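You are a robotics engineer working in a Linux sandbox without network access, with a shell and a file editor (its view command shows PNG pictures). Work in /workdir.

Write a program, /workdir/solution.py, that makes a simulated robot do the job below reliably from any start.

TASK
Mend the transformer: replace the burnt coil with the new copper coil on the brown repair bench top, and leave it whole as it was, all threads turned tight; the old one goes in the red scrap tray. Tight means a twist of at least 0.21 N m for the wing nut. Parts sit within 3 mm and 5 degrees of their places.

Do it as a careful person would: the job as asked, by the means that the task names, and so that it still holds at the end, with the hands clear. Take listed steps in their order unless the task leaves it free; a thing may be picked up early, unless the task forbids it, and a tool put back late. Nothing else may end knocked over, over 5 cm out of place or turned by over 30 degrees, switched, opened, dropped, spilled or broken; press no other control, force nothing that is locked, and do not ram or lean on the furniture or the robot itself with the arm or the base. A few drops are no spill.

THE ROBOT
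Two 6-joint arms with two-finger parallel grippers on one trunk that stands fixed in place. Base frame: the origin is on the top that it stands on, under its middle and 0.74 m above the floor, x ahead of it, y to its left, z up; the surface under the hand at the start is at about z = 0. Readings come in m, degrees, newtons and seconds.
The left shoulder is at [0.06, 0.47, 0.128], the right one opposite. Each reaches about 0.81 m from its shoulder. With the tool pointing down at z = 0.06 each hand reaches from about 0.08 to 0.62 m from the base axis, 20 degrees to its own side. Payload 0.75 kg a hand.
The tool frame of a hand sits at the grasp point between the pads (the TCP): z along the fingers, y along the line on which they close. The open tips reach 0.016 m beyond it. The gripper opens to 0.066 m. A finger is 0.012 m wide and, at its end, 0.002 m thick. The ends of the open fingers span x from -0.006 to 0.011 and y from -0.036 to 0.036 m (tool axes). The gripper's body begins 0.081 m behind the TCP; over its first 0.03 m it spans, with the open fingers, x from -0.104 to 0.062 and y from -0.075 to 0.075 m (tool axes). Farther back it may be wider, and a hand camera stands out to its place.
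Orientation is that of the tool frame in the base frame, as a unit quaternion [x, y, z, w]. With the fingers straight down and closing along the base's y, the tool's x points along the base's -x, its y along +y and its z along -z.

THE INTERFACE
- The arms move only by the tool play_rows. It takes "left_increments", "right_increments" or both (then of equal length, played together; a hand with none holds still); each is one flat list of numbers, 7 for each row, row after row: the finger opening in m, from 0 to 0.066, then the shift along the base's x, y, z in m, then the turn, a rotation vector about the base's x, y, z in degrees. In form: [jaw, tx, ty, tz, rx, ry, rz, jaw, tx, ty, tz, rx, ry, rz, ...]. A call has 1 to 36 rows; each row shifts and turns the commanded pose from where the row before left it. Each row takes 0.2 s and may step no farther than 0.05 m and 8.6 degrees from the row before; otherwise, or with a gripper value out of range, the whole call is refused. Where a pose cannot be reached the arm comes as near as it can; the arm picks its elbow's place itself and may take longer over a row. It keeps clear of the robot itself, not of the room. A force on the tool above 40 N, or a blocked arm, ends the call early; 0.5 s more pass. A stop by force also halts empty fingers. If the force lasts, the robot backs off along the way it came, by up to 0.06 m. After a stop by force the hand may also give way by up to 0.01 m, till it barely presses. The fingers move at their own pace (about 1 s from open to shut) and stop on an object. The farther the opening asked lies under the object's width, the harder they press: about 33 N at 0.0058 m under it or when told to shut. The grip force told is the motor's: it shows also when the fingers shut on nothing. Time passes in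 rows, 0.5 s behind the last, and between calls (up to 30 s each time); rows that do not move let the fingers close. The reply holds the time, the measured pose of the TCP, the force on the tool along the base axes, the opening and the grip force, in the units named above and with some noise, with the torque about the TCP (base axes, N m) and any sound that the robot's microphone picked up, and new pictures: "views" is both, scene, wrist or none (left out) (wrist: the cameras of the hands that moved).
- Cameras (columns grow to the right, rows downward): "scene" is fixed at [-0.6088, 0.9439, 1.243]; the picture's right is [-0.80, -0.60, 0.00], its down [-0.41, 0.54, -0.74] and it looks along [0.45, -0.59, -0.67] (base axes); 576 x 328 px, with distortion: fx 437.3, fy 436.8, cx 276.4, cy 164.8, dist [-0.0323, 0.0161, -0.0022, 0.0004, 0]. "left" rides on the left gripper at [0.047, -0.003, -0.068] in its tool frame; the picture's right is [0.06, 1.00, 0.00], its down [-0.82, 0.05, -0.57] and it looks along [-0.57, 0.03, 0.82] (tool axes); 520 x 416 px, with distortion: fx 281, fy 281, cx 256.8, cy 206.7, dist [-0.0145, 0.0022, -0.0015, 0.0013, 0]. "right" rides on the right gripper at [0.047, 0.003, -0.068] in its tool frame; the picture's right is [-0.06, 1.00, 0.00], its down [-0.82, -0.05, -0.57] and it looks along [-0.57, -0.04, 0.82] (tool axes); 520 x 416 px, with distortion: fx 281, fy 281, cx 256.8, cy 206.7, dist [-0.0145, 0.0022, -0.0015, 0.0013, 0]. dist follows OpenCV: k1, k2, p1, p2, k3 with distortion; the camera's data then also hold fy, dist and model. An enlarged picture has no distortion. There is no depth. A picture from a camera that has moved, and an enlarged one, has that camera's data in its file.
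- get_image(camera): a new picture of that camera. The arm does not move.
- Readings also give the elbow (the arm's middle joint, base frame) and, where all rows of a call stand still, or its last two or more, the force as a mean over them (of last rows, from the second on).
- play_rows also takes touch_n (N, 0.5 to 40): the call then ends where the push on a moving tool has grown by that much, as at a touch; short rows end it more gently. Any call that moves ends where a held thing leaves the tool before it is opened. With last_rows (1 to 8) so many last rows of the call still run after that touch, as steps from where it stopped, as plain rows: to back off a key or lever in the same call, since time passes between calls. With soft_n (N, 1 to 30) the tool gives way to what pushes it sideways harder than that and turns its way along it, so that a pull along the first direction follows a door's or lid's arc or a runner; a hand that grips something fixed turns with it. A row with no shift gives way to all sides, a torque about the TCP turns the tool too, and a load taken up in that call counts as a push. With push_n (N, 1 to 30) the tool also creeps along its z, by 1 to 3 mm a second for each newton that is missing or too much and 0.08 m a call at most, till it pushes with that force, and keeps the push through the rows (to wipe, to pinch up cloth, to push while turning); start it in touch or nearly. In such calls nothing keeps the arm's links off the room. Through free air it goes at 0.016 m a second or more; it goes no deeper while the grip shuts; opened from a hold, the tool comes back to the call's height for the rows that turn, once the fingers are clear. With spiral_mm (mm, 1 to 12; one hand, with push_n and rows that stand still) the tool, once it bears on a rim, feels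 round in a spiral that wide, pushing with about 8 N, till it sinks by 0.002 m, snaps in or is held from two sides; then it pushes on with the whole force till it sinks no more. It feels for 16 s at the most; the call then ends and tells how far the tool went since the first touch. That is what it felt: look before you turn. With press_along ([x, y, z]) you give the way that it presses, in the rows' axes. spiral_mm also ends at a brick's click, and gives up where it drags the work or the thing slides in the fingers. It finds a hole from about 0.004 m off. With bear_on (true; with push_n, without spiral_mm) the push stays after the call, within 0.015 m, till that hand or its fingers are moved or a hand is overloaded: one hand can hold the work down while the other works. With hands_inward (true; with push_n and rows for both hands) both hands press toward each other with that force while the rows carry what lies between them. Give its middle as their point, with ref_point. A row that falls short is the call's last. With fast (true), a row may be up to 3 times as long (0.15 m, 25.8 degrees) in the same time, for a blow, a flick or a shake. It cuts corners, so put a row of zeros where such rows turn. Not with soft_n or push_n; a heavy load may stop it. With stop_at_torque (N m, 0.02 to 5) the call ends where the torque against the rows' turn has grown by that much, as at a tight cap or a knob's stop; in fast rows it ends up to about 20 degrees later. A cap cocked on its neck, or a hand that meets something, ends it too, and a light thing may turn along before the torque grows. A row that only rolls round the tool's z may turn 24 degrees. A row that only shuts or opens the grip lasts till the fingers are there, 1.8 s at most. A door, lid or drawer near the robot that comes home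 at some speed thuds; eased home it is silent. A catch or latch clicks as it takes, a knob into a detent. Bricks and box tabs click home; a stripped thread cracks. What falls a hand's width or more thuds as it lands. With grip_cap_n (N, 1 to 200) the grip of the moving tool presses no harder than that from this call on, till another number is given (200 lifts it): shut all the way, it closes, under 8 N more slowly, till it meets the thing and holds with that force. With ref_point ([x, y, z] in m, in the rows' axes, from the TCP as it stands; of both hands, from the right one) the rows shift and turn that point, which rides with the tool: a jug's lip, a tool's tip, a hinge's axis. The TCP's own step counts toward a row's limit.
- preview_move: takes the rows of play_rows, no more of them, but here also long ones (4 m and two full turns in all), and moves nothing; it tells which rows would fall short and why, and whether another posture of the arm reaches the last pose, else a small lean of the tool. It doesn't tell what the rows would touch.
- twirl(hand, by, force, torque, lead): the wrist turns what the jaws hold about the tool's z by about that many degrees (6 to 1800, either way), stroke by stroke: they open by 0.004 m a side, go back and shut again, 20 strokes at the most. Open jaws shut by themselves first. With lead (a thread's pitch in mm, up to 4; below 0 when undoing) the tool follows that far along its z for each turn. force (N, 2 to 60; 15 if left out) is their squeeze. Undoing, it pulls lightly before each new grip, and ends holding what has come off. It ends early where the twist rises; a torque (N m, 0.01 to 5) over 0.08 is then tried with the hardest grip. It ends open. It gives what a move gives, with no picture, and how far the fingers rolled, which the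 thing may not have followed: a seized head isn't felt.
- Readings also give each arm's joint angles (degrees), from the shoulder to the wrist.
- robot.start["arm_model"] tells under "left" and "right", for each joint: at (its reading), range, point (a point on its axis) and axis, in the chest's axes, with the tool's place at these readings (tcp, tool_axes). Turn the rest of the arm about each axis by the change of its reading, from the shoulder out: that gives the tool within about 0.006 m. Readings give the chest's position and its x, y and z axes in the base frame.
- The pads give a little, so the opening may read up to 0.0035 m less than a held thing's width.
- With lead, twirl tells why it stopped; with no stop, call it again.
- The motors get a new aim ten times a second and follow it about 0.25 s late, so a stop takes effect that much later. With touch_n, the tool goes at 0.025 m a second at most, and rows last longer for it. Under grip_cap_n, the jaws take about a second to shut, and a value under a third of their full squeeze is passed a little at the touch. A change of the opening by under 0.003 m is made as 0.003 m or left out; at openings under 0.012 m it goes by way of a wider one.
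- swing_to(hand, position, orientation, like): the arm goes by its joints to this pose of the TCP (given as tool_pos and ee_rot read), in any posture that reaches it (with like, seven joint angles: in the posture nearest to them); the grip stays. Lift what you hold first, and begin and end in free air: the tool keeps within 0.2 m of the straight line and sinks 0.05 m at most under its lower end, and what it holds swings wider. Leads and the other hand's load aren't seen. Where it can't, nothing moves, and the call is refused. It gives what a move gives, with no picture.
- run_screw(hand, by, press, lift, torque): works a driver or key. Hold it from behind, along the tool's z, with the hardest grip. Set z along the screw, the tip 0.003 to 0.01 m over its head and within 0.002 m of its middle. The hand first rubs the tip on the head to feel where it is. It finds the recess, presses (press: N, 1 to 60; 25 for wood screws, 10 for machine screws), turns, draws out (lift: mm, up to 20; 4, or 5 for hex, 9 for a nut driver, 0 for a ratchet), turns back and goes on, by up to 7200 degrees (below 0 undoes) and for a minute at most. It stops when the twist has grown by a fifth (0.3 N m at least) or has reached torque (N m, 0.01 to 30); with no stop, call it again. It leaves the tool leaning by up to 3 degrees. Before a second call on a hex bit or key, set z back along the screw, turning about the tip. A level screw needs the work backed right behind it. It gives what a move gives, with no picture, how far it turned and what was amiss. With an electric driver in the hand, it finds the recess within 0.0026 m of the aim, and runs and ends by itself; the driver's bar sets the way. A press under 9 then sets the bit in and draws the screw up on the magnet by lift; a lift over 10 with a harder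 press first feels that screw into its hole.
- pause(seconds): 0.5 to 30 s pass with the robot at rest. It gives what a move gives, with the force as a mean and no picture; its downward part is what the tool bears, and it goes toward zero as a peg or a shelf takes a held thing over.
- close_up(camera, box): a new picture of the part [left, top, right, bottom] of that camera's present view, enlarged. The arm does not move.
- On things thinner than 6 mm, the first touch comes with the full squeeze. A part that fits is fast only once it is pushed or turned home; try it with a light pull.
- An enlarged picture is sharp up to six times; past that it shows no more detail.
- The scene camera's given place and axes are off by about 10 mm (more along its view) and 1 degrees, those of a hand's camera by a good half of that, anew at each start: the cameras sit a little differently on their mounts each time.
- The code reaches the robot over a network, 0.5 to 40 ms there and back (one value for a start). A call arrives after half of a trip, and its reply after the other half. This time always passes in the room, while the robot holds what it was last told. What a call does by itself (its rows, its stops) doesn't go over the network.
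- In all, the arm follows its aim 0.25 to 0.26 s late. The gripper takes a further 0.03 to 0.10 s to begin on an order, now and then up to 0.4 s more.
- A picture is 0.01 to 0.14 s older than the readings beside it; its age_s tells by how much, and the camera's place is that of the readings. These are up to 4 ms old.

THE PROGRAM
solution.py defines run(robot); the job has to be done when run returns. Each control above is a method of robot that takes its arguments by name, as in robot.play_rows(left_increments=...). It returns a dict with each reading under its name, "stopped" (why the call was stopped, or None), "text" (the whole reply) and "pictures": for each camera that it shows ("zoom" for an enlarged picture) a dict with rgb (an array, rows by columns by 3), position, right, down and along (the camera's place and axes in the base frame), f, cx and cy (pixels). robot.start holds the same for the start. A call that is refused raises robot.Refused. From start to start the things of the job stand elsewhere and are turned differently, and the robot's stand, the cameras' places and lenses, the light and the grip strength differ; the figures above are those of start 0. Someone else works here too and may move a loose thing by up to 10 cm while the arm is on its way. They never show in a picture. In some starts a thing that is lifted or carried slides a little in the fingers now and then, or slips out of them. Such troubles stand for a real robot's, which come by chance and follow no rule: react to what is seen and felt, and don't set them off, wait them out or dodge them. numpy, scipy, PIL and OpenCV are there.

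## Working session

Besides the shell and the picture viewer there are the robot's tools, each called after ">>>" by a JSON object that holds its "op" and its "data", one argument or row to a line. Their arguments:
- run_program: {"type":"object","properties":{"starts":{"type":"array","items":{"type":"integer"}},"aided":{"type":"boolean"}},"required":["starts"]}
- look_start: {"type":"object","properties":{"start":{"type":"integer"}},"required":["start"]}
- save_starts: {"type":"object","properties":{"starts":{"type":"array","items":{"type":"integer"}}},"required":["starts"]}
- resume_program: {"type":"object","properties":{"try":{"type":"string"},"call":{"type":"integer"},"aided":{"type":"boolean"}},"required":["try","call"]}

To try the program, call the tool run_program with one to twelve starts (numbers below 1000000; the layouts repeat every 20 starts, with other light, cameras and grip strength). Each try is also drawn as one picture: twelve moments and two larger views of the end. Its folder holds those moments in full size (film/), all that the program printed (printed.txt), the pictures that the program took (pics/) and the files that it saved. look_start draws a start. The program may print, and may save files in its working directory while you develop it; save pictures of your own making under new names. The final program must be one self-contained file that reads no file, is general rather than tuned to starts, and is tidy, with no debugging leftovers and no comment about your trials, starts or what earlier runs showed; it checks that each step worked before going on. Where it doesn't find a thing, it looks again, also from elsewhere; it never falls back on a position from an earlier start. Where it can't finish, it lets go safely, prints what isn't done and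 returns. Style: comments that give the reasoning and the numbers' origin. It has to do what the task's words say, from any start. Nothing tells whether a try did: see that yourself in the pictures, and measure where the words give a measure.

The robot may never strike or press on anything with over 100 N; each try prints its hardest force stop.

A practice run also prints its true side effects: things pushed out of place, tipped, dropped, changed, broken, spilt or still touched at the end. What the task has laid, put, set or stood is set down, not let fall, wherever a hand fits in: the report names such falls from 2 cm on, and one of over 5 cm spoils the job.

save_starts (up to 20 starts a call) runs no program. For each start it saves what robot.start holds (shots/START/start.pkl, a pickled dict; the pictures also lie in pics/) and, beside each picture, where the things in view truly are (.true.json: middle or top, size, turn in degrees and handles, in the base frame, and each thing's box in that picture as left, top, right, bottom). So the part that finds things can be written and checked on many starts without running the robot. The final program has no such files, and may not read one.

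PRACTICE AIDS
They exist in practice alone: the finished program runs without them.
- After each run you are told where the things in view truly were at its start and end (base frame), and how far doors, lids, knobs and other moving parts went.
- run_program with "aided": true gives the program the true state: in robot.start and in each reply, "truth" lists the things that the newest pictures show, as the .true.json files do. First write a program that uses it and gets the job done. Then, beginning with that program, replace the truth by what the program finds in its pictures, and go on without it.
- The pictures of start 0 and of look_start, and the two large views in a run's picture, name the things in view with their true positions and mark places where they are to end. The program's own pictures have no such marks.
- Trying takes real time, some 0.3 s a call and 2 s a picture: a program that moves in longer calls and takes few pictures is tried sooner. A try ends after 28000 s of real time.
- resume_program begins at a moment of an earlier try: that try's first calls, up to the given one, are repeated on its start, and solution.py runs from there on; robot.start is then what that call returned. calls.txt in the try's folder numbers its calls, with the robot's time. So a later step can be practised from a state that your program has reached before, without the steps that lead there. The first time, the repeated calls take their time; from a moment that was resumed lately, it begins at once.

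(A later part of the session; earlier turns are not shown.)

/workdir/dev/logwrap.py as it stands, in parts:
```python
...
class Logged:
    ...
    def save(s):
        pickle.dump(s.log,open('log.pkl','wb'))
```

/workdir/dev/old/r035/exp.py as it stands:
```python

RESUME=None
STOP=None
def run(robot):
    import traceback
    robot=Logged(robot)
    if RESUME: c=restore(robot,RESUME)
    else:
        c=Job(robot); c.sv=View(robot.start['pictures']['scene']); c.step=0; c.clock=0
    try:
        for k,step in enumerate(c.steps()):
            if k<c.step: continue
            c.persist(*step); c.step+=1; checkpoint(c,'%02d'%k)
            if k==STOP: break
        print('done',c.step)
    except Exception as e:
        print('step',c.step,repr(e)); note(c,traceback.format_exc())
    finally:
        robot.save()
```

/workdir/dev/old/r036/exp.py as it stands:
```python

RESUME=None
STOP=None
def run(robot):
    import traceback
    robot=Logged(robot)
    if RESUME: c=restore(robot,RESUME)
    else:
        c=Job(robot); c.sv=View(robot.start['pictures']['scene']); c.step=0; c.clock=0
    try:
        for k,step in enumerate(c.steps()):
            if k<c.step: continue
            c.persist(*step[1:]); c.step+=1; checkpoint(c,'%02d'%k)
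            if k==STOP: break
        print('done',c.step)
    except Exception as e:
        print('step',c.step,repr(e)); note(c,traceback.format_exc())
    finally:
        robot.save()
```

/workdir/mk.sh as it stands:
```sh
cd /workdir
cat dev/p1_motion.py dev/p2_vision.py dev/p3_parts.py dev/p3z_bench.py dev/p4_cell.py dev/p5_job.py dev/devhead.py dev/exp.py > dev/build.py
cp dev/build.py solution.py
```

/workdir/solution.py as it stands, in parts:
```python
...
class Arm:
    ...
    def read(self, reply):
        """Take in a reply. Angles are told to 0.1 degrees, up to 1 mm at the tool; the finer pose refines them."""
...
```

View /tmp/m.png

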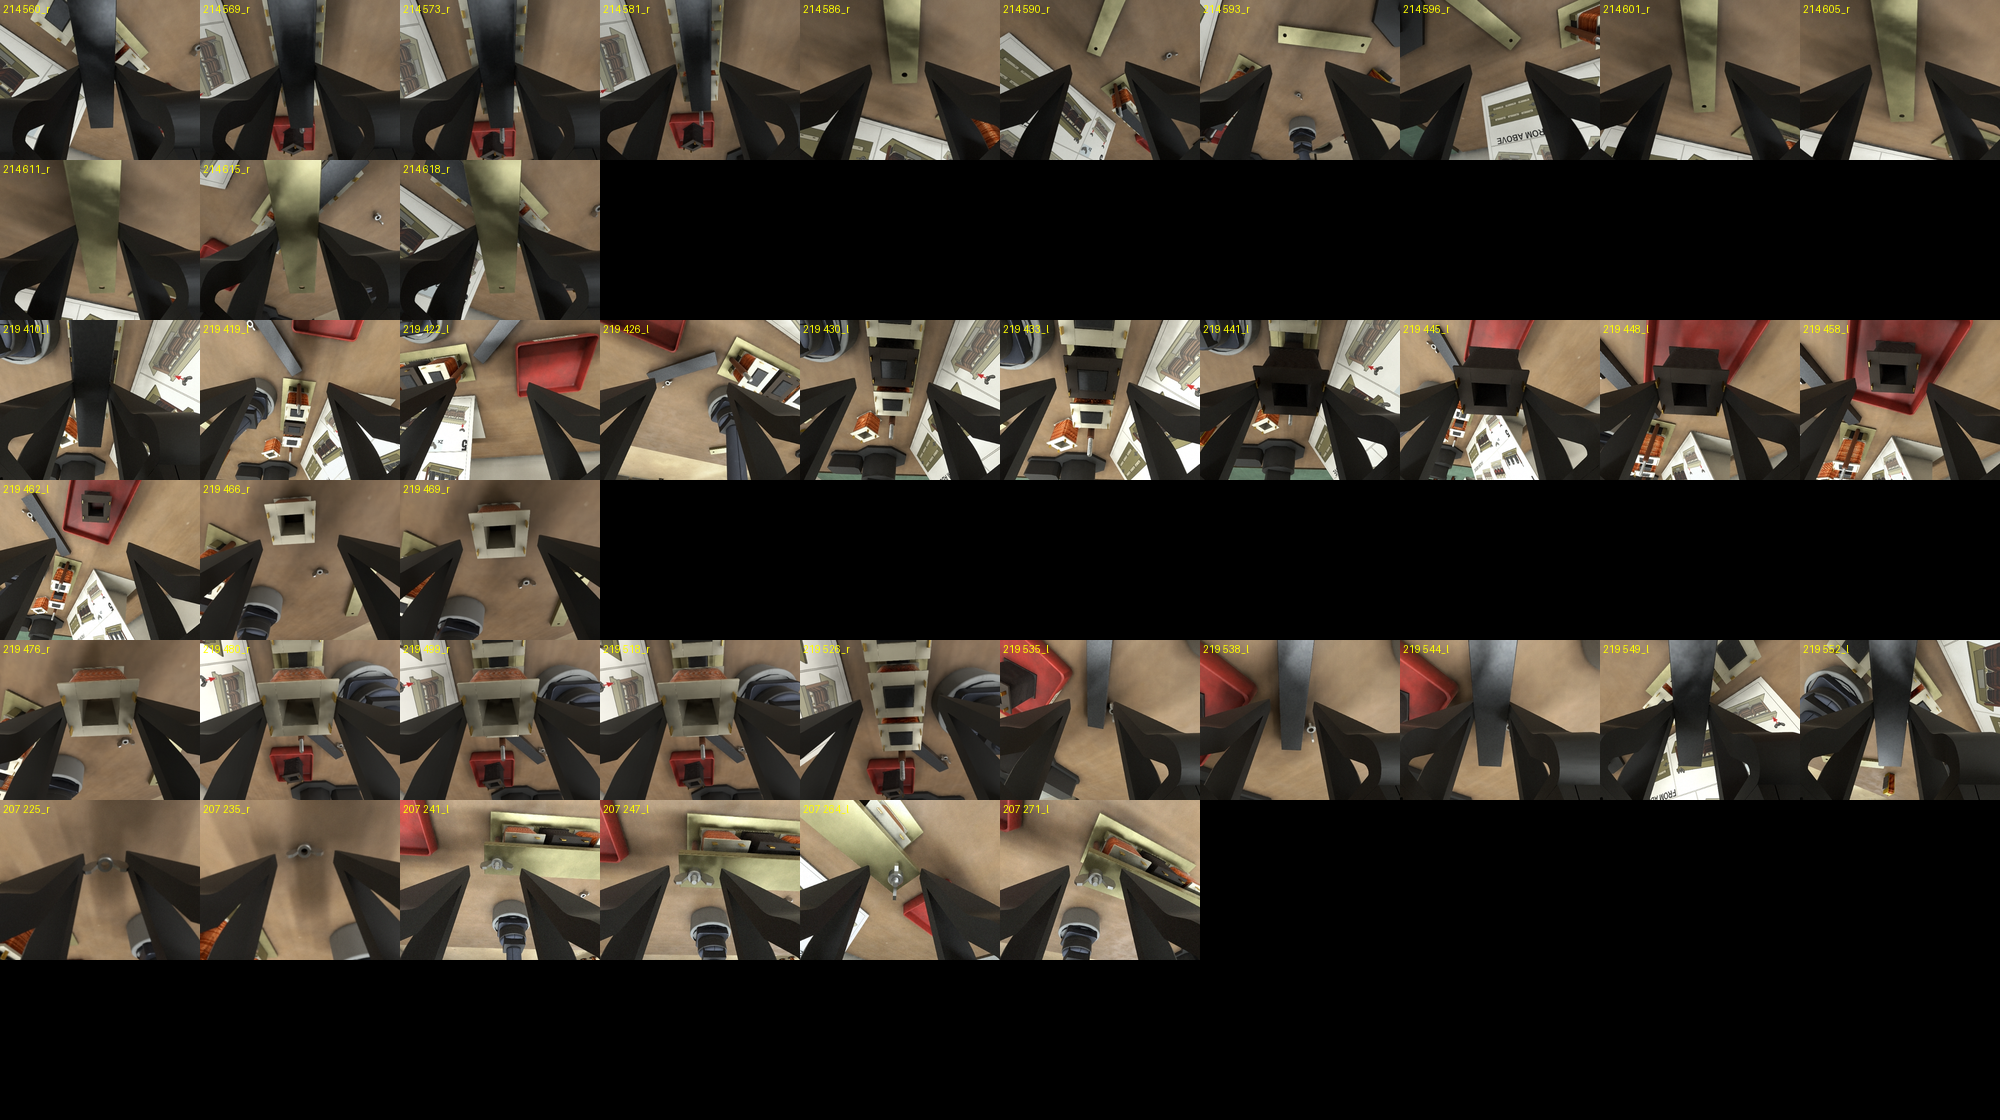

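```bash
cd /workdir; cat dev/exp_slip.py; cp dev/exp_slip.py dev/exp.py; sh mk.sh; python3 -c "import ast;ast.parse(open('solution.py').read())"; for f in p1_motion p2_vision p3_parts p3z_bench p4_cell p5_job; do cmp dev/$f.py dev/old/r052/$f.py; done
```

```text
def run(robot):
    import traceback
    robot=Logged(robot)
    c=Job(robot); c.sv=View(robot.start['pictures']['scene']); c.step=0; c.clock=0
    rng=np.random.default_rng(int(abs(robot.start['left_tool_pos'][0])*1e4)+int(robot.start['pictures']['left']['rgb'].sum()))
    plain=Hand.aim; st=dict(step=-1,busy=False,left=None)
    def aim(self,poses,**o):
        part=self.held
        if part is None or part.shape is NUT or st['busy'] or st['step']==c.step: return plain(self,poses,**o)
        if st['left'] is None: st['left']=rng.uniform(0,1)*(1.8 if c.step<7 else 2.2)
        last=self.command
        for k,T in enumerate(poses):
            S=shifted(self.tool(),T[:3,3]-self.command[:3,3])@part.in_hand
            low=apply(S,part.corners)[:,2].min()-(0.08 if c.above_core(S[:3,3],0.02) else 0)
            st['left']-=np.linalg.norm(gap(last,T)[:3])/(0.2 if low<0.06 else 0.7)+np.linalg.norm(gap(last,T)[3:])/8+1/300
            last=T
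            if st['left']<0:
                st.update(busy=True,step=c.step,left=None)
                try:
                    plain(self,poses[:k+1],**o)
                    S=self.tool()@part.in_hand
                    note(c,'DROP',part.name,'core frame',mmdeg(gap(np.eye(4),inv(c.core())@S)))
                    self.grip(min(self.width+0.008,OPEN)); c.call('pause',seconds=0.5)
                finally: st['busy']=False
                self.check_grip()
        return plain(self,poses,**o)
    Hand.aim=aim
    try:
        for k,step in enumerate(c.steps()):
            st['left']=None
            c.persist(*step[1:]); c.step+=1; checkpoint(c,'%02d'%k)
            if k==9: break
        print('done',c.step)
    except Exception as e:
        print('step',c.step,repr(e)); note(c,traceback.format_exc())
    finally:
        robot.save()
```

>>> {"op": "run_program", "data": {
  "starts": [1,6,8,11,14,17],
  "aided": true
}}

```text
start 1: the program ran to its end; ended at 1173 s after 814 calls; force stops 0; side effects: trafo burnt is still touched; picture: runs/056_start1/film.png
truly, at the start (base frame, m): copper coil middle [0.255, 0.065, 0.056], turned -90.0 degrees; copper coil middle [0.2, -0.216, 0.03], turned -18.0 degrees; copper coil middle [0.255, -0.045, 0.056], turned -90.0 degrees; clamp channel middle [0.255, 0.01, 0.093], turned -90.0 degrees; wing nut middle [0.255, 0.096, 0.107], turned -90.0 degrees; wing nut middle [0.255, -0.076, 0.107], turned -90.0 degrees; burnt coil middle [0.255, 0.01, 0.056], turned -90.0 degrees; red scrap tray top [0.285, 0.285, 0.004], turned -90.0 degrees; transformer core middle [0.255, 0.01, 0.057], turned -90.0 degrees; leaflet middle [0.508, 0.052, 0.133], turned -94.0 degrees; red scrap tray middle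 [0.285, 0.285, 0.015], turned -90.0 degrees; yellow wound tooth middle [-0.015, -0.25, 0.034], turned -84.0 degrees
truly, at the end (base frame, m): 
step 6 Failed('too many mishaps')

start 6: the program ran to its end; ended at 799 s after 556 calls; force stops 1, the hardest at 49 N; side effects: none; picture: runs/056_start6/film.png
truly, at the start (base frame, m): copper coil middle [0.155, 0.065, 0.056], turned -90.0 degrees; copper coil middle [0.107, -0.167, 0.03], turned 116.0 degrees; copper coil middle [0.155, -0.045, 0.056], turned -90.0 degrees; clamp channel middle [0.155, 0.01, 0.093], turned -90.0 degrees; wing nut middle [0.155, 0.096, 0.107], turned -90.0 degrees; wing nut middle [0.155, -0.076, 0.107], turned -90.0 degrees; burnt coil middle [0.155, 0.01, 0.056], turned -90.0 degrees; red scrap tray top [0.185, 0.285, 0.004], turned -90.0 degrees; red scrap tray middle [0.185, 0.285, 0.015], turned -90.0 degrees; transformer core middle [0.155, 0.01, 0.057], turned -90.0 degrees; leaflet middle [0.366, -0.168, 0.133], turned -102.0 degrees
truly, at the end (base frame, m): copper coil middle [0.155, 0.065, 0.056], turned -90.0 degrees; copper coil middle [0.155, 0.01, 0.056], turned 90.0 degrees; copper coil middle [0.155, -0.045, 0.056], turned -90.0 degrees; laminated bar middle [0.117, 0.171, 0.017], turned -73.0 degrees; clamp channel middle [0.077, 0.111, 0.006], turned -89.0 degrees; wing nut middle [0.014, 0.176, 0.009], turned -153.0 degrees; wing nut middle [-0.029, -0.171, 0.009], turned -7.0 degrees; burnt coil middle [0.183, 0.288, 0.034], turned -55.0 degrees; red scrap tray top [0.185, 0.285, 0.004], turned -90.0 degrees; transformer core middle [0.155, 0.01, 0.057], turned -90.0 degrees; red scrap tray middle [0.185, 0.285,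 0.015], turned -90.0 degrees; leaflet middle [0.366, -0.168, 0.133], turned -102.0 degrees; yellow wound tooth middle [-0.115, -0.25, 0.034], turned -84.0 degrees
step 8 Failed('no hand can get at the laminated bar')

start 8: the program ran to its end; ended at 537 s after 355 calls; force stops 0; side effects: none; picture: runs/056_start8/film.png
truly, at the start (base frame, m): copper coil middle [0.155, 0.015, 0.056], turned -90.0 degrees; copper coil middle [-0.042, -0.162, 0.03], turned 56.0 degrees; copper coil middle [0.155, -0.095, 0.056], turned -90.0 degrees; clamp channel middle [0.155, -0.04, 0.093], turned -90.0 degrees; wing nut middle [0.155, 0.046, 0.107], turned -90.0 degrees; wing nut middle [0.155, -0.126, 0.107], turned -90.0 degrees; burnt coil middle [0.155, -0.04, 0.056], turned -90.0 degrees; red scrap tray top [0.185, 0.235, 0.004], turned -90.0 degrees; leaflet middle [0.448, 0.033, 0.133], turned -97.0 degrees; transformer core middle [0.155, -0.04, 0.057], turned -90.0 degrees; red scrap tray middle [0.185, 0.235, 0.015], turned -90.0 degrees
truly, at the end (base frame, m): copper coil middle [0.155, 0.015, 0.056], turned -90.0 degrees; copper coil middle [-0.042, -0.162, 0.03], turned 56.0 degrees; copper coil middle [0.155, -0.095, 0.056], turned -89.0 degrees; laminated bar middle [0.159, -0.04, 0.088], turned -86.0 degrees; clamp channel middle [0.149, -0.112, 0.1], turned -86.0 degrees; wing nut middle [0.035, 0.135, 0.009], turned -157.0 degrees; wing nut middle [0.22, -0.241, 0.009], turned -34.0 degrees; burnt coil middle [0.155, -0.04, 0.056], turned -90.0 degrees; red scrap tray top [0.185, 0.235, 0.004], turned -90.0 degrees; transformer core middle [0.155, -0.04, 0.057], turned -90.0 degrees; red scrap tray middle [0.185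, 0.235, 0.015], turned -90.0 degrees; leaflet middle [0.448, 0.033, 0.133], turned -97.0 degrees; yellow wound tooth middle [-0.115, -0.3, 0.034], turned -84.0 degrees
step 4 Failed('no hand can get at the clamp channel')

start 11: the program ran to its end; ended at 516 s after 345 calls; force stops 0; side effects: none; picture: runs/056_start11/film.png
truly, at the start (base frame, m): copper coil middle [0.155, 0.015, 0.056], turned -90.0 degrees; copper coil middle [-0.037, -0.133, 0.03], turned 14.0 degrees; copper coil middle [0.155, -0.095, 0.056], turned -90.0 degrees; laminated bar middle [0.155, -0.04, 0.088], turned -90.0 degrees; clamp channel middle [0.155, -0.04, 0.093], turned -90.0 degrees; wing nut middle [0.155, 0.046, 0.107], turned -90.0 degrees; wing nut middle [0.155, -0.126, 0.107], turned -90.0 degrees; burnt coil middle [0.155, -0.04, 0.056], turned -90.0 degrees; red scrap tray top [0.185, 0.235, 0.004], turned -90.0 degrees; leaflet middle [0.353, -0.127, 0.133], turned -100.0 degrees; red scrap tray middle [0.185, 0.235, 0.015], turned -90.0 degrees; transformer core middle [0.155, -0.04, 0.057], turned -90.0 degrees
truly, at the end (base frame, m): copper coil middle [0.155, 0.015, 0.056], turned -90.0 degrees; copper coil middle [-0.037, -0.133, 0.03], turned 14.0 degrees; copper coil middle [0.155, -0.095, 0.056], turned -90.0 degrees; laminated bar middle [0.155, -0.04, 0.088], turned -90.0 degrees; clamp channel middle [0.155, -0.039, 0.094], turned -90.0 degrees; wing nut middle [0.034, 0.149, 0.009], turned -157.0 degrees; wing nut middle [0.035, -0.22, 0.009], turned 7.0 degrees; burnt coil middle [0.155, -0.04, 0.056], turned -90.0 degrees; red scrap tray top [0.185, 0.235, 0.004], turned -90.0 degrees; transformer core middle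 [0.155, -0.04, 0.057], turned -90.0 degrees; leaflet middle [0.353, -0.127, 0.133], turned -100.0 degrees; red scrap tray middle [0.185, 0.235, 0.015], turned -90.0 degrees; yellow wound tooth middle [-0.115, -0.3, 0.034], turned -84.0 degrees
step 4 Failed('no hand can get at the clamp channel')

start 14: the program ran to its end; ended at 668 s after 422 calls; force stops 0; side effects: trafo burnt was dropped, not set down; picture: runs/056_start14/film.png
truly, at the start (base frame, m): copper coil middle [0.255, 0.015, 0.056], turned -90.0 degrees; copper coil middle [0.195, -0.374, 0.03], turned -38.0 degrees; copper coil middle [0.255, -0.095, 0.056], turned -90.0 degrees; clamp channel middle [0.255, -0.04, 0.093], turned -90.0 degrees; wing nut middle [0.255, 0.046, 0.107], turned -90.0 degrees; wing nut middle [0.255, -0.126, 0.107], turned -90.0 degrees; burnt coil middle [0.255, -0.04, 0.056], turned -90.0 degrees; red scrap tray top [0.285, 0.235, 0.004], turned -90.0 degrees; leaflet middle [0.454, -0.175, 0.133], turned -90.0 degrees; transformer core middle [0.255, -0.04, 0.057], turned -90.0 degrees; red scrap tray middle [0.285, 0.235, 0.015], turned -90.0 degrees; yellow wound tooth middle [-0.015, -0.3, 0.034], turned -84.0 degrees
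truly, at the end (base frame, m): copper coil middle [0.255, 0.015, 0.056], turned -90.0 degrees; copper coil middle [0.195, -0.374, 0.03], turned -38.0 degrees; copper coil middle [0.255, -0.095, 0.056], turned -90.0 degrees; laminated bar middle [0.189, -0.137, 0.01], turned -96.0 degrees; clamp channel middle [0.21, -0.254, 0.006], turned -150.0 degrees; wing nut middle [0.142, 0.124, 0.009], turned -166.0 degrees; wing nut middle [0.106, -0.121, 0.009], turned -7.0 degrees; burnt coil middle [0.194, 0.044, 0.026], turned -180.0 degrees; red scrap tray top [0.285, 0.235, 0.004], turned -90.0 degrees; transformer core middle [0.255, -0.04, 0.057], turned -90.0 degrees; yellow wound tooth middle [-0.015, -0.3, 0.034], turned -84.0 degrees; red scrap tray middle [0.285, 0.235, 0.015], turned -90.0 degrees; leaflet middle [0.454, -0.175, 0.133], turned -90.0 degrees
step 6 Failed('no hand can get at the burnt coil')

start 17: the program ran to its end; ended at 887 s after 614 calls; force stops 0; side effects: none; picture: runs/056_start17/film.png
truly, at the start (base frame, m): copper coil middle [0.205, 0.015, 0.056], turned -90.0 degrees; copper coil middle [0.189, -0.233, 0.03], turned -156.0 degrees; copper coil middle [0.205, -0.095, 0.056], turned -90.0 degrees; laminated bar middle [0.205, -0.04, 0.088], turned -90.0 degrees; clamp channel middle [0.205, -0.04, 0.093], turned -90.0 degrees; wing nut middle [0.205, 0.046, 0.107], turned -90.0 degrees; wing nut middle [0.205, -0.126, 0.107], turned -90.0 degrees; burnt coil middle [0.205, -0.04, 0.056], turned -90.0 degrees; red scrap tray top [0.235, 0.235, 0.004], turned -90.0 degrees; leaflet middle [0.466, 0.028, 0.133], turned -99.0 degrees; transformer core middle [0.205, -0.04, 0.057], turned -90.0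 degrees; red scrap tray middle [0.235, 0.235, 0.015], turned -90.0 degrees
truly, at the end (base frame, m): 
step 9 Failed('no hand can get at the clamp channel')
```

```bash
cd /workdir; cp dev/old/r052/solution.py solution.py; md5sum solution.py; for d in runs/056_*; do echo "== $d $(tail -1 $d/printed.txt | cut -c1-150)"; grep -a -E "DROP|LOCATED|Error|Failed" $d/notes.txt | cut -c1-118; done
```

```text
1f369f2afb90d0e81ec9143d626ca4e4  solution.py
== runs/056_start1 step 6 Failed('too many mishaps')
[331 493] DROP clamp channel core frame [  1.16   0.27 120.22   0.24  -0.1    0.13]
[342 511] LOCATED clamp channel True [258.25  12.66  87.18   0.07  -0.15 -89.37] was [257.84  11.46 124.58  -0.12  -0.
[396 573] DROP laminated bar core frame [-78.23 -33.24 138.59   0.55  -0.98   0.14]
[407 590] LOCATED laminated bar False [ 150.92   86.16   -5.06   -1.81    4.91 -114.69] was [222.69  91.88 142.93  -0.
[424 623] DROP burnt coil core frame [-79.07 -33.78 138.18   0.74  -0.65   0.31]
[465 710] LOCATED burnt coil False [  88.27  332.53    8.69   -3.97    1.69 -177.37] was [223.97  92.84 140.72  -0.24 
[536 823] LOCATED burnt coil False [-96.   155.87  24.53  60.12 -82.27 -81.94] was [-118.34  170.16  -15.29    6.25   
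    raise Failed('too many mishaps')
<run_path>.Failed: too many mishaps
== runs/056_start11 step 4 Failed('no hand can get at the clamp channel')
[334 499] DROP clamp channel core frame [-1.07  0.77 95.45  0.25  0.41  0.04]
[345 516] LOCATED clamp channel False [177.83 -33.63  75.45  61.84 -63.08 -73.68] was [163.04 -34.31  99.45   0.93   0
    raise Failed('no hand can get at the %s' % part.name)
<run_path>.Failed: no hand can get at the clamp channel
== runs/056_start14 step 6 Failed('no hand can get at the burnt coil')
[342 525] DROP clamp channel core frame [215.98 -44.41  42.01  -0.39   0.42 -60.37]
[353 543] LOCATED clamp channel False [ 209.9  -252.79   -3.32    0.31    1.34 -149.9 ] was [ 210.06 -255.16   39.8   
[372 568] DROP laminated bar core frame [ 95.11 -43.63 139.3    0.56   1.02   0.07]
[383 585] LOCATED laminated bar False [ 187.17 -131.94   -4.58    0.77   -2.03  -96.52] was [ 210.6  -135.23  143.07  
[402 625] DROP burnt coil core frame [-237.83  -62.72  147.86    0.72   -1.25    9.47]
[422 668] LOCATED burnt coil False [186.92  13.97  26.   -66.87  72.79  55.43] was [192.88 198.05 149.77  -0.44  -1.87
    raise Failed('no hand can get at the %s' % part.name)
<run_path>.Failed: no hand can get at the burnt coil
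== runs/056_start17 step 9 Failed('no hand can get at the clamp channel')
[339 498] DROP clamp channel core frame [ 27.82 -36.23 138.58   0.11   0.4    3.4 ]
[350 515] LOCATED clamp channel False [136.42 -82.64  -8.53  -0.93   1.94 -86.62] was [169.34 -71.53 140.95   0.77   0
[372 560] LOCATED laminated bar True [207.02 -41.71  79.29   0.17  -0.55 -91.15] was [208.25 -37.19 116.77   1.83   0.
[397 588] DROP laminated bar core frame [ 146.43 -189.48  138.32   -0.14    0.66   12.71]
[408 603] LOCATED laminated bar False [  17.88 -186.94   -6.77    2.39   -0.54  -80.38] was [  16.57 -188.64  139.94  
[427 629] DROP burnt coil core frame [  4.04   2.93 112.31   0.83  -0.64  -0.15]
[440 653] LOCATED burnt coil False [207.05 -42.45  71.71  27.73  27.22 -86.98] was [210.95 -47.45 116.47  -0.03  -1.67
[526 765] DROP new coil core frame [ -1.77  -0.42  85.31   0.3   -0.22 179.86]
[537 782] LOCATED new coil True [207.24 -42.33  25.56   0.24   0.65  89.72] was [207.01 -41.08  83.84   0.1   -0.1   8
[553 806] DROP laminated bar core frame [ -1.43  -0.61 126.2    0.2    0.67  44.85]
[564 824] LOCATED laminated bar False [212.69 -35.35  83.57  -0.05  -0.18 -33.45] was [207.39 -40.46 126.04   0.79   0
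    raise Failed('no hand can get at the %s' % part.name)
<run_path>.Failed: no hand can get at the clamp channel
== runs/056_start6 step 8 Failed('no hand can get at the laminated bar')
[332 490] DROP clamp channel core frame [-92.35 -21.2  137.22  -0.15  -0.77  -0.59]
[343 506] LOCATED clamp channel False [ 75.99 120.04   1.52  -5.95   4.65 -89.4 ] was [133.23 105.68 138.54  -0.98  -0
[362 538] DROP laminated bar core frame [-68.18 -15.24 138.59  -0.08  -0.69  -0.11]
[373 555] LOCATED laminated bar False [ 79.5  104.32   7.05  -7.69   5.17 -88.69] was [139.    81.28 142.63  -0.97  -1
[390 587] DROP burnt coil core frame [-46.21  -9.67 136.87   0.34   0.04   0.63]
[401 603] LOCATED burnt coil False [144.82  35.42 101.97  70.08 -68.66  70.03] was [143.78  58.63 139.43  -0.1   -0.76
[516 737] DROP new coil core frame [ -2.28   0.69  91.76   1.29  -0.33 179.59]
[529 760] LOCATED new coil True [152.14  10.71  25.1    0.43   2.47  89.56] was [154.59  13.75  89.67   0.56  -0.62  8
[556 799] LOCATED laminated bar False [109.84 170.63  13.34 -79.17  55.66 -59.49] was [ 74.95 106.91  -7.24   0.1   -0
    raise Failed('no hand can get at the %s' % part.name)
<run_path>.Failed: no hand can get at the laminated bar
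== runs/056_start8 step 4 Failed('no hand can get at the clamp channel')
[344 519] DROP clamp channel core frame [ 69.85 -13.83 137.68   0.73   1.4   -0.07]
[355 536] LOCATED clamp channel False [ 158.84 -111.05   97.11   54.36  -53.07  -74.16] was [ 145.03 -109.75  136.35  
    raise Failed('no hand can get at the %s' % part.name)
<run_path>.Failed: no hand can get at the clamp channel
```

```bash
cd /workdir; grep -n "def search\|def spot\|def perched\|def strangers\|def hunt\|def circle\|def locate\|def lies\|def rests\|def resting" solution.py; sed -n 1690,1746p solution.py
```

```text
630:    def search(self, number=1500, best=3):
718:def hunt(shape, view, rest=np.eye(4), most=4, around=None):
940:    def rests(self):
1594:    def circle(self, part, place):
1637:    def spot(self, part, views, starts, slant=1.5 * DEG):
1660:    def strangers(self, views):
1700:    def perched(self, part, views, near):
1725:    def search(self, part, near):
1747:    def locate(self, part, near):
            self.bench.carve(view)
        self.bench.forget(self.core(), np.array([0.2, 0.084]))
        for part in (self.tray, self.new):
            T = self.spot(part, views, lambda view: hunt(part.shape, view, most=3))
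            if T is None:
                self.locate(part, self.core())
            else:
                part.T = level(T)
            self.bench.forget(part.T, part.size)

    def perched(self, part, views, near):
        """The pose of a part that has fallen from near into its seat or, at any slant, on the transformer's top."""
        for view in views:
            view.cover = Shape().add(view.cover).add(self.assembly(), self.core(), edges=False)
        # A long part can only roll about its length there; a coil can hang on a leg any way.
        if part.long:
            top, steps = 88, [(0, 0), (0, 18), (0, -18)]
            turns = [(roll, 0) for roll in (0, 30, -30, 60, -60, 90, -90)]
        else:
            top, steps = 70, [(0, 0), (25, 0), (-25, 0)]
            turns = [(0, 0)] + [(a * turn, b * turn) for turn in (25, 55, 90)
                                for a, b in ((0, 1), (0, -1), (1, 0), (-1, 0))]
        guesses = [self.core() @ part.seat] + [level(near) @ at(*step, top) @ part.lying(np.radians([*turn, 0]))
                                               for step in steps for turn in turns]
        spread = np.r_[9 * MM, 9 * MM, 8 * MM, 13 * DEG, 4 * DEG if part.long else 13 * DEG, 6 * DEG]
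        # The transformer is full of edges, so all the views have to match at once.
        match, found = 0.55, None
        for T in guesses:
            fit = Fit(part.shape, views, T, spread_along(level(near), spread), apply(T, part.centre)).search()
            if fit.match > match and fit.count > 500 and any(self.credible(part, fit.T, view) for view in views):
                match, found = fit.match, fit.T
            if match > 0.7:
                break
        return found

    def search(self, part, near):
        """Look round the pose near for the part, lying any way up on the transformer or on the bench."""
        on_core = part is not self.tray and self.above_core(near[:3, 3], 0.08)
        # Only a nut is small enough to lie flat anywhere on the transformer.
        heights = [0.0, part.seat[2, 3]] if on_core and part.shape is NUT else [0.0]
        place = np.r_[near[:2, 3], heights[-1] * self.above_core(near[:3, 3])]
        wide, close = self.circle(part, place)
        # A thing may be moved by 10 cm; a nut's enlarged views cover less, and the whole ones show the rest.
        circle = place, 0.045 if part.shape is NUT else 0.13

        def starts(view):
            if heights[-1]:
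                yield self.core() @ part.seat
            for rest in part.rests():
                for z in heights:
                    yield from hunt(part.shape, view, shifted(rest, UP * z), 2, circle)

        T = self.perched(part, close, near) if on_core and part.shape is not NUT else None
        if T is None:
            T = self.spot(part, close, starts, 1.5 * DEG if part is self.tray else 8 * DEG)
        return T, wide
```

```bash
cd /workdir; python3 - <<'E'
import glob, os
from PIL import Image, ImageDraw
W,H=390,312
rows=[('056_start11',335,346),('056_start8',345,356),('056_start14',403,423)]
m=Image.new('RGB',(W*4,H*3))
for y,(d,a,b) in enumerate(rows):
    fs=[f for f in sorted(glob.glob('runs/%s/pics/*.png'%d)) if 'zoom' not in f and a<=int(os.path.basename(f)[:3])<b][-3:]
    fs.append(sorted(glob.glob('runs/%s/film/*.png'%d))[-1])
    for i,f in enumerate(fs):
        im=Image.open(f).convert('RGB')
        if i==3: im=im.crop((170,90,470,330))
        im=im.resize((W,H),Image.LANCZOS)
        ImageDraw.Draw(im).text((3,3),d[-7:]+' '+os.path.basename(f)[:5],fill='yellow')
        m.paste(im,(i*W,y*H))
m.save('/tmp/m.png')
E
ls runs/056_start11 | tr '\n' ' '
```

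```text
calls.txt ck_00.pkl ck_01.pkl ck_02.pkl ck_03.pkl film film.png log.pkl notes.txt pics printed.txt solution.py v0007_sight.pkl v0010_sight.pkl v0016_cal.pkl v0018_cal.pkl v0020_cal.pkl v0057_cal.pkl v0059_cal.pkl v0061_cal.pkl v0097_see.pkl v0101_see.pkl v0116_see.pkl v0122_see.pkl v0127_see.pkl v0133_see.pkl v0138_see.pkl v0143_see.pkl v0148_see.pkl v0153_see.pkl v0158_see.pkl v0165_see.pkl v0174_see.pkl v0181_see.pkl v0187_load.pkl v0193_load.pkl v0197_load.pkl v0207_see.pkl v0213_see.pkl v0220_see.pkl v0235_see.pkl v0242_see.pkl v0250_see.pkl v0255_see.pkl v0260_see.pkl v0265_see.pkl v0269_see.pkl v0274_see.pkl v0281_see.pkl v0289_see.pkl v0296_see.pkl v0302_load.pkl v0308_load.pkl v0312_load.pkl v0320_see.pkl v0327_see.pkl v0331_see.pkl v0345_search.pkl 
```

View /tmp/m.png

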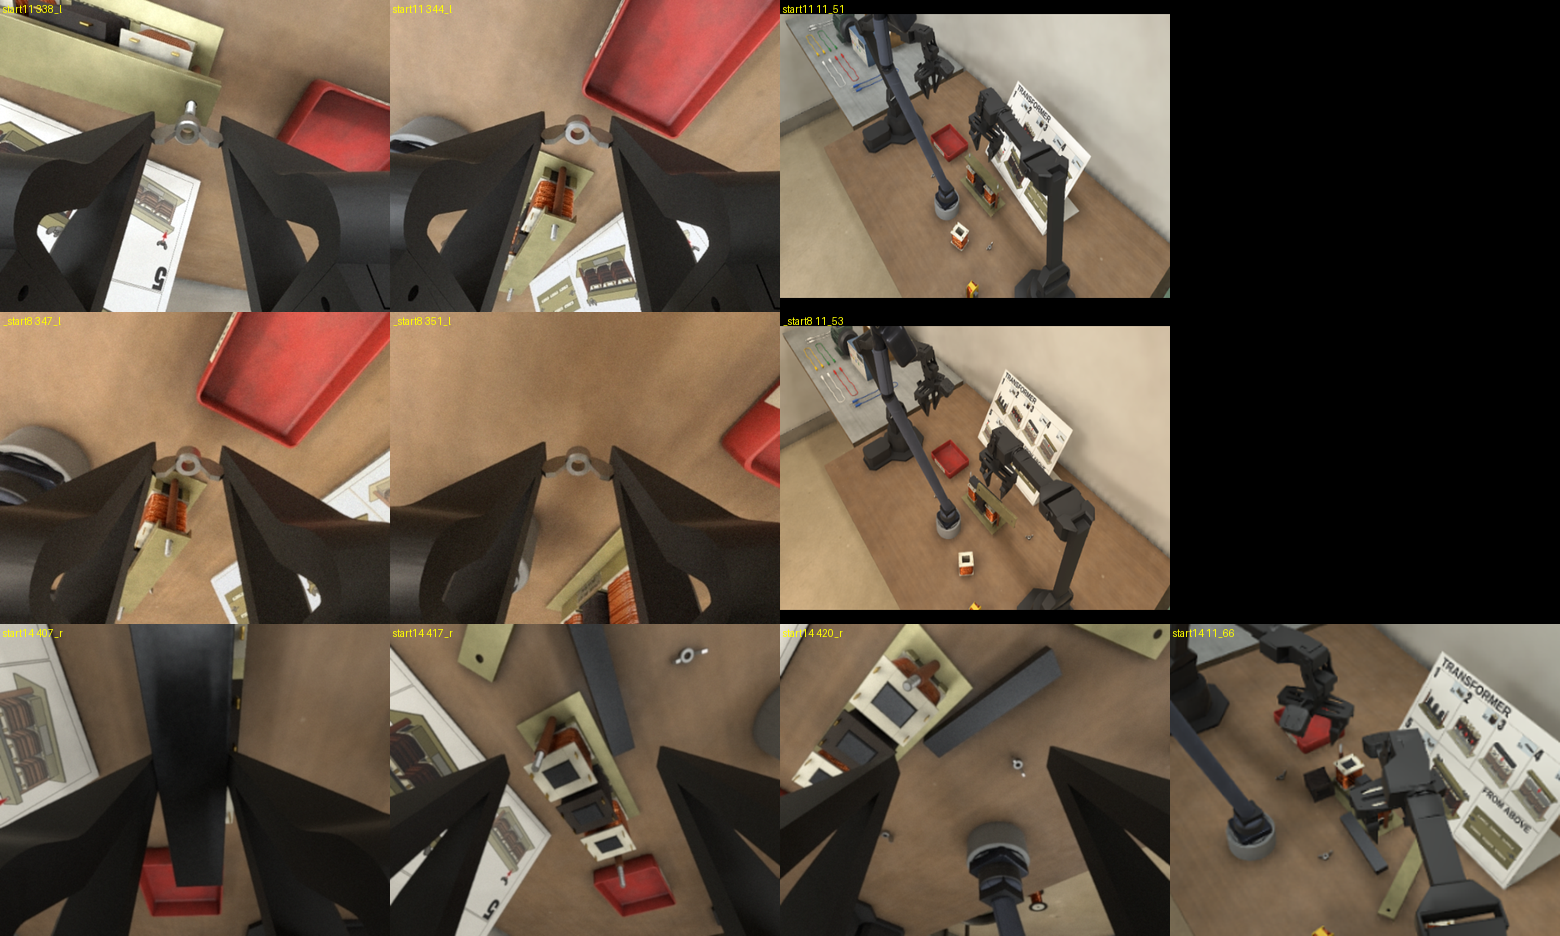

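```bash
cd /workdir; sed -n 1594,1672p solution.py; grep -n "#dev" dev/p*.py | cut -c1-190; cat dev/t10.py | head -40; cat dev/devhead.py | head -70
```

```text
    def circle(self, part, place):
        """Whole views all round a place, from as low as the hand can turn there, and those that suit the part."""
        hand = self.nearest(pose(place))
        self.use(hand)
        azimuth, radius, _ = hand.polar(pose(place))
        heights = np.linspace(0.18, 0.33, 6) + 0.045 * bool(hand.held)
        looks = []
        for twist in np.array([0, 75, -75]) * DEG:
            poses = [down(hand.around(azimuth, np.clip(radius, 0.24, 0.46), z), azimuth + twist) for z in heights]
            self.fly(hand, poses[self.crowding(poses, hand_points(OPEN), 0.02).argmin()], 0.18)
            looks.append(hand.look(place if part.shape is NUT else None, 3.0))
            if self.above_core(place, 0.08):
                hand.learn_pose(looks[-1], least=0.55)
        return [look[0] for look in looks], [look[-1] for look in looks]

    def nearest(self, T):
        return min(self.hands, key=lambda hand: hand.polar(T)[1])

    def credible(self, part, T, view):
        """Whether the part can be what the view shows at T: borne by something, no other part, and of its colour."""
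        centre = apply(T, part.centre)
        if self.above_core(centre) != (part.shape.bottom(T) > 0.015):
            return False
        if any(other is not part and other.shape is part.shape and self.where(other) is not None
               and np.linalg.norm(apply(self.where(other), other.centre) - centre) < 0.025 for other in self.parts):
            return False
        if part.shape is COIL and self.upset([view], T):
            return False
        # The tray and copper wire are clearly redder than the bench; a sound flange is paler.
        if part is self.tray:
            return view.tint(apply(T, 0.5 * part.footprint()))[0] > 0.2
        if part is self.new and tilt_of(T) > 45 * DEG:
            return view.tint(apply(T, np.outer([12, 19, 26, 33, 40], UP) * MM) + UP * 0.022)[0] > 0.15
        if part is self.new:
            _, yellow, bright = view.tint(apply(T if T[2, 2] > 0 else T @ END_FOR_END, FLANGE))
            return bright > 0.1 and yellow < 0.1
        return True

    @staticmethod
    def upset(views, T, margin=0.0):
        """Whether a coil seen at T has its pins at the other end. A hidden end counts as a little above chance."""
        return evidence(PINS, views, T @ END_FOR_END, 0.4) > evidence(PINS, views, T, 0.4) + margin

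    def spot(self, part, views, starts, slant=1.5 * DEG):
        """The best pose of the part that two views agree on, which no drawing of it can make them do."""
        found = []
        for view in views:
            for T in starts(view):
                spread = np.r_[6 * MM, 6 * MM, 4 * MM, slant, slant, 8 * DEG]
                fit = part.fit([view], T, spread, apply(T, part.centre), number=600, best=2)
                # Among so many tries chance does better, so the match has to be better too.
                if fit.match < part.least + 0.15 or fit.count < 20 or not self.credible(part, fit.T, view):
                    continue
                centre = apply(fit.T, part.centre)
                others = [other for other in views if other is not view and other.shows(centre[None])[0]]
                others.sort(key=lambda other: np.linalg.norm(other.T[:3, 3] - centre))
                spread[3:] = min(slant, 4 * DEG), min(slant, 4 * DEG), 4 * DEG
                checks = [Fit(part.shape, [other], fit.T, spread, centre).search(600, 2) for other in others[:4]]
                second = max((check.match for check in checks if check.count >= 20), default=0.0)
                if second > part.least + 0.12:
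                    sunk = excess((-part.shape.bottom(fit.T) - 5 * MM) / 0.02)
                    found.append((fit.match + second - sunk, fit.T))
            if found and max(score for score, _ in found) > 1.55:
                break
        return max(found, key=lambda pair: pair[0])[1] if found else None

    def strangers(self, views):
        """Places where two views show something on bench that was bare and should be in plain sight."""
        # The map's area in steps of 4 mm, fine enough for a nut.
        P = Bench.CORNER + np.stack(np.indices((225, 275, 1)), -1)[:, :, 0] * 0.004 + UP * 3 * MM
        votes = 0
        for view in views:
            odd, bare = view.cluttered(P)
            sight = P[odd] + np.linspace(0, 0.8, 20)[:, None, None] * (view.T[:3, 3] - P[odd])
            odd[odd] = self.clearance(sight).min(0) > 6 * MM
            votes = votes + odd - 1.0 * bare
        labels, n = ndimage.label(votes >= 2)
        return [P[labels == k].mean(0) for k in range(1, n + 1) if np.sum(labels == k) >= 4]

dev/p1_motion.py:197:        self.force = np.array(reply.get(s + '_mean force', reply[s + '_wrist_force']))  #dev
dev/p1_motion.py:216:            note(self.cell, 'ENDED', stopped)  #dev
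dev/p1_motion.py:321:                note(self.cell, 'ASTRAY', mmdeg(gap(now, T)))  #dev
dev/p4_cell.py:126:            note(self.cell, 'GRIP', self.width, self.squeeze)  #dev
dev/p4_cell.py:246:            self.clock = reply['clock']  #dev
dev/p5_job.py:129:                note(self, 'plan', part.name, '#%d %.1f' % (sum(o[0] < cost for o in options), cost), hand.side, 'MAKESHIFT' * makeshift, 'twist %.0f tilt %.0f lean %.0f ac
dev/p5_job.py:131:        note(self, 'NO PLAN', np.array([o[0] for o in options[:8]]))  #dev
dev/p5_job.py:175:            note(self, ' fly %s #%d top %.3f cost %.1f' % (hand.side, [r is route for r in routes].index(True), max(S[2, 3] for S in route), cost(route) - max(S[2, 3] for S
dev/p5_job.py:181:            note(self, 'STOPPED', stopped)  #dev
dev/p5_job.py:231:                note(self, 'sighting', hand.side, [(round(f.match, 2), f.T[:2, 3].round(3).tolist()) for f in fits])  #dev
dev/p5_job.py:232:                keep(self, 'sight', [view], [(self.assembly(), fit.T)] if fit else [])  #dev
dev/p5_job.py:245:                    note(self, 'learnt', mmdeg(gap(np.eye(4), self.core())))  #dev
dev/p5_job.py:263:            note(self, 'pose', mounted, fit.match, mmdeg(fit.x))  #dev
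dev/p5_job.py:264:            keep(self, 'cal', views[:1], [(self.assembly(), self.core())])  #dev
dev/p5_job.py:342:                note(self, '   spot', part.name, '%.2f n%d' % (fit.match, fit.count), mmdeg(gap(np.eye(4), fit.T)), np.array([check.match for check in checks]))  #dev
dev/p5_job.py:379:        note(self, 'shades', np.array([self.shade(coil, close) for coil in self.coils]))  #dev
dev/p5_job.py:390:            note(self, 'found', part.name, mmdeg(gap(np.eye(4), part.T)))  #dev
dev/p5_job.py:413:                note(self, '   perched %.2f n%d' % (fit.match, fit.count), mmdeg(gap(np.eye(4), inv(self.core()) @ fit.T)))  #dev
dev/p5_job.py:438:        keep(self, 'search', close, [] if T is None else [(part.shape, T)])  #dev
dev/p5_job.py:452:                note(self, 'strangers', [p.round(3).tolist() for p in places])  #dev
dev/p5_job.py:462:        note(self, 'LOCATED', part.name, part.fitted is not None, mmdeg(gap(np.eye(4), self.where(part))), 'was', mmdeg(gap(np.eye(4), near)))  #dev
dev/p5_job.py:466:        note(self, '   core %.2f n%d' % (fit.match, fit.count), mmdeg(fit.x))  #dev
dev/p5_job.py:468:            keep(self, 'badcore', views, [(self.assembly(), self.core())])  #dev
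dev/p5_job.py:494:        note(self, '   see %s %.2f n%d (%d)' % (part.name, fit.match, fit.count, len(fits)), mmdeg(fit.x), *([] if part.fitted is None else ['off seat', mmdeg(gap(part.seat
dev/p5_job.py:495:        keep(self, 'see', views, [(part.shape, fit.T)] + ([] if part.fitted is None else [(self.assembly(part), self.core())]))  #dev
dev/p5_job.py:515:        note(self, '   gauge %.2f n%d %.2f' % (end.match, end.count, 15.13 - (inv(T) @ end.T)[2, 3] / MM))  #dev
dev/p5_job.py:525:        note(self, '   load %.2f n%d' % (fit.match, fit.count), mmdeg(fit.x), 'in hand', mmdeg(gap(part.grip(), (HALF_TURN if part.in_hand[1, 1] < 0 else np.eye(4)) @ inv(p
dev/p5_job.py:526:        keep(self, 'load', views, [(self.assembly(), self.core())], hand)  #dev
dev/p5_job.py:570:        note(self, 'gripped', part.name, stopped, hand.width, hand.squeeze, mmdeg(gap(goal, hand.tool())))  #dev
dev/p5_job.py:596:        start = hand.tool()  #dev
dev/p5_job.py:598:        note(self, 'lifted', mmdeg(gap(start, hand.tool())), 'F', hand.force)  #dev
dev/p5_job.py:609:            height = hand.tool()[2, 3]  #dev
dev/p5_job.py:611:            note(self, '   dip from %.1f went %.1f' % (height / MM, went / MM), hand.force)  #dev
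dev/p5_job.py:644:            note(self, 'parking', part.name, '#%d' % [s is spot for s in spots].index(True), mmdeg(gap(np.eye(4), spot)))  #dev
dev/p5_job.py:653:            note(self, '   free?', other.sum(), bare.sum(), len(P))  #dev
dev/p5_job.py:695:                note(self, 'align', mmdeg(error))  #dev
dev/p5_job.py:709:            note(self, 'down', mmdeg(gap(over(seat[2, 3]), hand.tool() @ part.in_hand)), hand.force)  #dev
dev/p5_job.py:712:        note(self, 'rests', mmdeg(gap(over(seat[2, 3]), hand.tool() @ part.in_hand)))  #dev
dev/p5_job.py:724:        note(self, 'entered', (part.entry - now[2, 3] - caught) / MM, caught / MM, hand.force)  #dev
dev/p5_job.py:773:        note(self, '   met %.1f' % (turn / DEG), mmdeg(gap(goal, hand.tool())))  #dev
dev/p5_job.py:794:        note(self, 'stroke %.0f' % (turn / DEG), stopped, 'w', hand.width, 'F', hand.force, 'T', hand.torque[2])  #dev
dev/p5_job.py:825:        note(self, 'wrench %.0f' % ((hand.twist() - start) / DEG), np.array(felt[2:]), hand.width)  #dev
dev/p5_job.py:843:                note(self, '   tug', rose / MM, hand.force)  #dev
dev/p5_job.py:972:                note(self, 'MISHAP', type(error).__name__, step.__name__, [getattr(a, 'name', '') for a in error.args])  #dev
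import sys; sys.path.insert(0,'/workdir/dev')
from t8 import *
TIP=Shape().round(3,-1.5,0,taper=2/3,edges='ts')
TIP2=Shape().round(2,-0.1,0,edges='t')
ims=[]
for f in sys.argv[1:]:
    vs,its,h=load(f); v=vs[-1]; v.cover.solids=v.cover.solids[:4]
    core=[T for s,T in its if len(s.solids)>10][0]; nut=its[0][1]
    fit=Fit(NUT,[v],nut,np.r_[[1*MM]*3,[1.5*DEG]*3]).search()
    rel=inv(core)@fit.T
    out=[]
    for shape in (TIP,TIP2):
        g=fit.T@pose([0,0,(114*MM-rel[2,3])]); ax=np.kron(np.eye(2),g[:3,:3])
        t=Fit(shape,[v],g,ax*np.r_[0.05*MM,0.05*MM,1.0*MM,[0.01*DEG]*3]**2@ax.T).search()
        out+=[t.match,15-(inv(fit.T)@t.T)[2,3]/MM]
    print(f[-26:],'%.2f'%fit.match,rel[:3,3]/MM-[0,0,99],rotvec(rel@pose(R=rz(-yaw_of(rel))))[:2]/DEG,np.array(out))
    im=draw(v,[(NUT,fit.T),(TIP2,t.T)],3); u=(v.project(apply(fit.T,[0,0,0.008]))*3).astype(int)
    ims.append(im[u[1]-200:u[1]+200,u[0]-200:u[0]+200])
mont(ims,'/tmp/m.png',4)


import sys,pickle,os,io,time,gzip; sys.path.insert(0,'/workdir/dev')
from logwrap import Logged
np.set_printoptions(precision=2,suppress=True,linewidth=200)
def draw(view,items,k=1):
    im=cv2.resize(view.rgb[:,:,::-1],None,fx=k,fy=k,interpolation=cv2.INTER_CUBIC)
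    for i,(shape,T) in enumerate(items):
        P,D=view.outline(shape,T,most=300)
        for u in view.project(apply(T,P)): cv2.circle(im,tuple(np.round(((u+0.5)*k-0.5)*16).astype(int)),10,[(255,0,0),(0,255,0),(255,0,255),(0,255,255)][i%4],-1,cv2.LINE_AA,4)
    return im
def mmdeg(x): return np.r_[x[:3]/MM,x[3:]/DEG]
def snap(c,name,point,times=6):
    v=c.sv; half=v.size/times/2; m=np.clip(v.project(point),half,v.size-half)
    r=c.call('close_up',camera='scene',box=[float(x) for x in np.r_[m-half,m+half]]); cv2.imwrite(name+'.jpg',r['pictures']['zoom']['rgb'][:,:,::-1])
def truth(c,name):
    r=c.call('get_image',camera='scene')
    return [(t['centre'],t['yaw'],t['tilt']) for t in r['truth'] if t['name']==name]
class _P(pickle.Pickler):
    def persistent_id(s,o):
        if isinstance(o,Logged): return 'robot'
        if isinstance(o,(Shape,type)) or type(o).__name__=='function':
            for k,v in globals().items():
                if v is o and not k.startswith('_') and (isinstance(o,Shape) or getattr(o,'__module__',None)==Cell.__module__): return k
class _U(pickle.Unpickler):
    def persistent_load(s,k): return s.robot if k=='robot' else globals()[k]
def checkpoint(c,name):
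    c.ncalls=c.robot.base+len(c.robot.log)-1
    room,c.bench.room=c.bench.room,None
    with gzip.open('ck_%s.pkl'%name,'wb') as f: _P(f).dump(c)
    c.bench.room=room
    note(c,'== checkpoint',name,'call',c.ncalls)
def restore(robot,path):
    u=_U(gzip.open(path,'rb')); u.robot=robot; c=u.load(); robot.base=c.ncalls; return c
def note(c,*a):
    with open('notes.txt','a') as f: print('[%d %.0f]'%(c.robot.base+len(c.robot.log)-1,c.clock),*a,file=f)
def keep(c,name,views,items,hand=None):
    n=c.robot.base+len(c.robot.log)-1
    items=[(s if any(s is x for x in (COIL,NUT,CHANNEL,BAR,TRAY)) else (c.bar.fitted is None,[(p.shape,p.fitted) for p in c.parts if p.fitted is not None]),T) for s,T in items]
    if hand is not None and hand.held is not None: items=items+[(hand.held.shape,hand.tool()@hand.held.in_hand)]
    with open('v%04d_%s.pkl'%(n,name),'wb') as f: _P(f).dump(([(cv2.imencode('.jpg',v.rgb,[cv2.IMWRITE_JPEG_QUALITY,93,cv2.IMWRITE_JPEG_SAMPLING_FACTOR,cv2.IMWRITE_JPEG_SAMPLING_FACTOR_444])[1],v.f,v.c,v.T,v.cover.solids[:4],v.brown) for v in views],items, hand and (hand.tool(),hand.width)))
```

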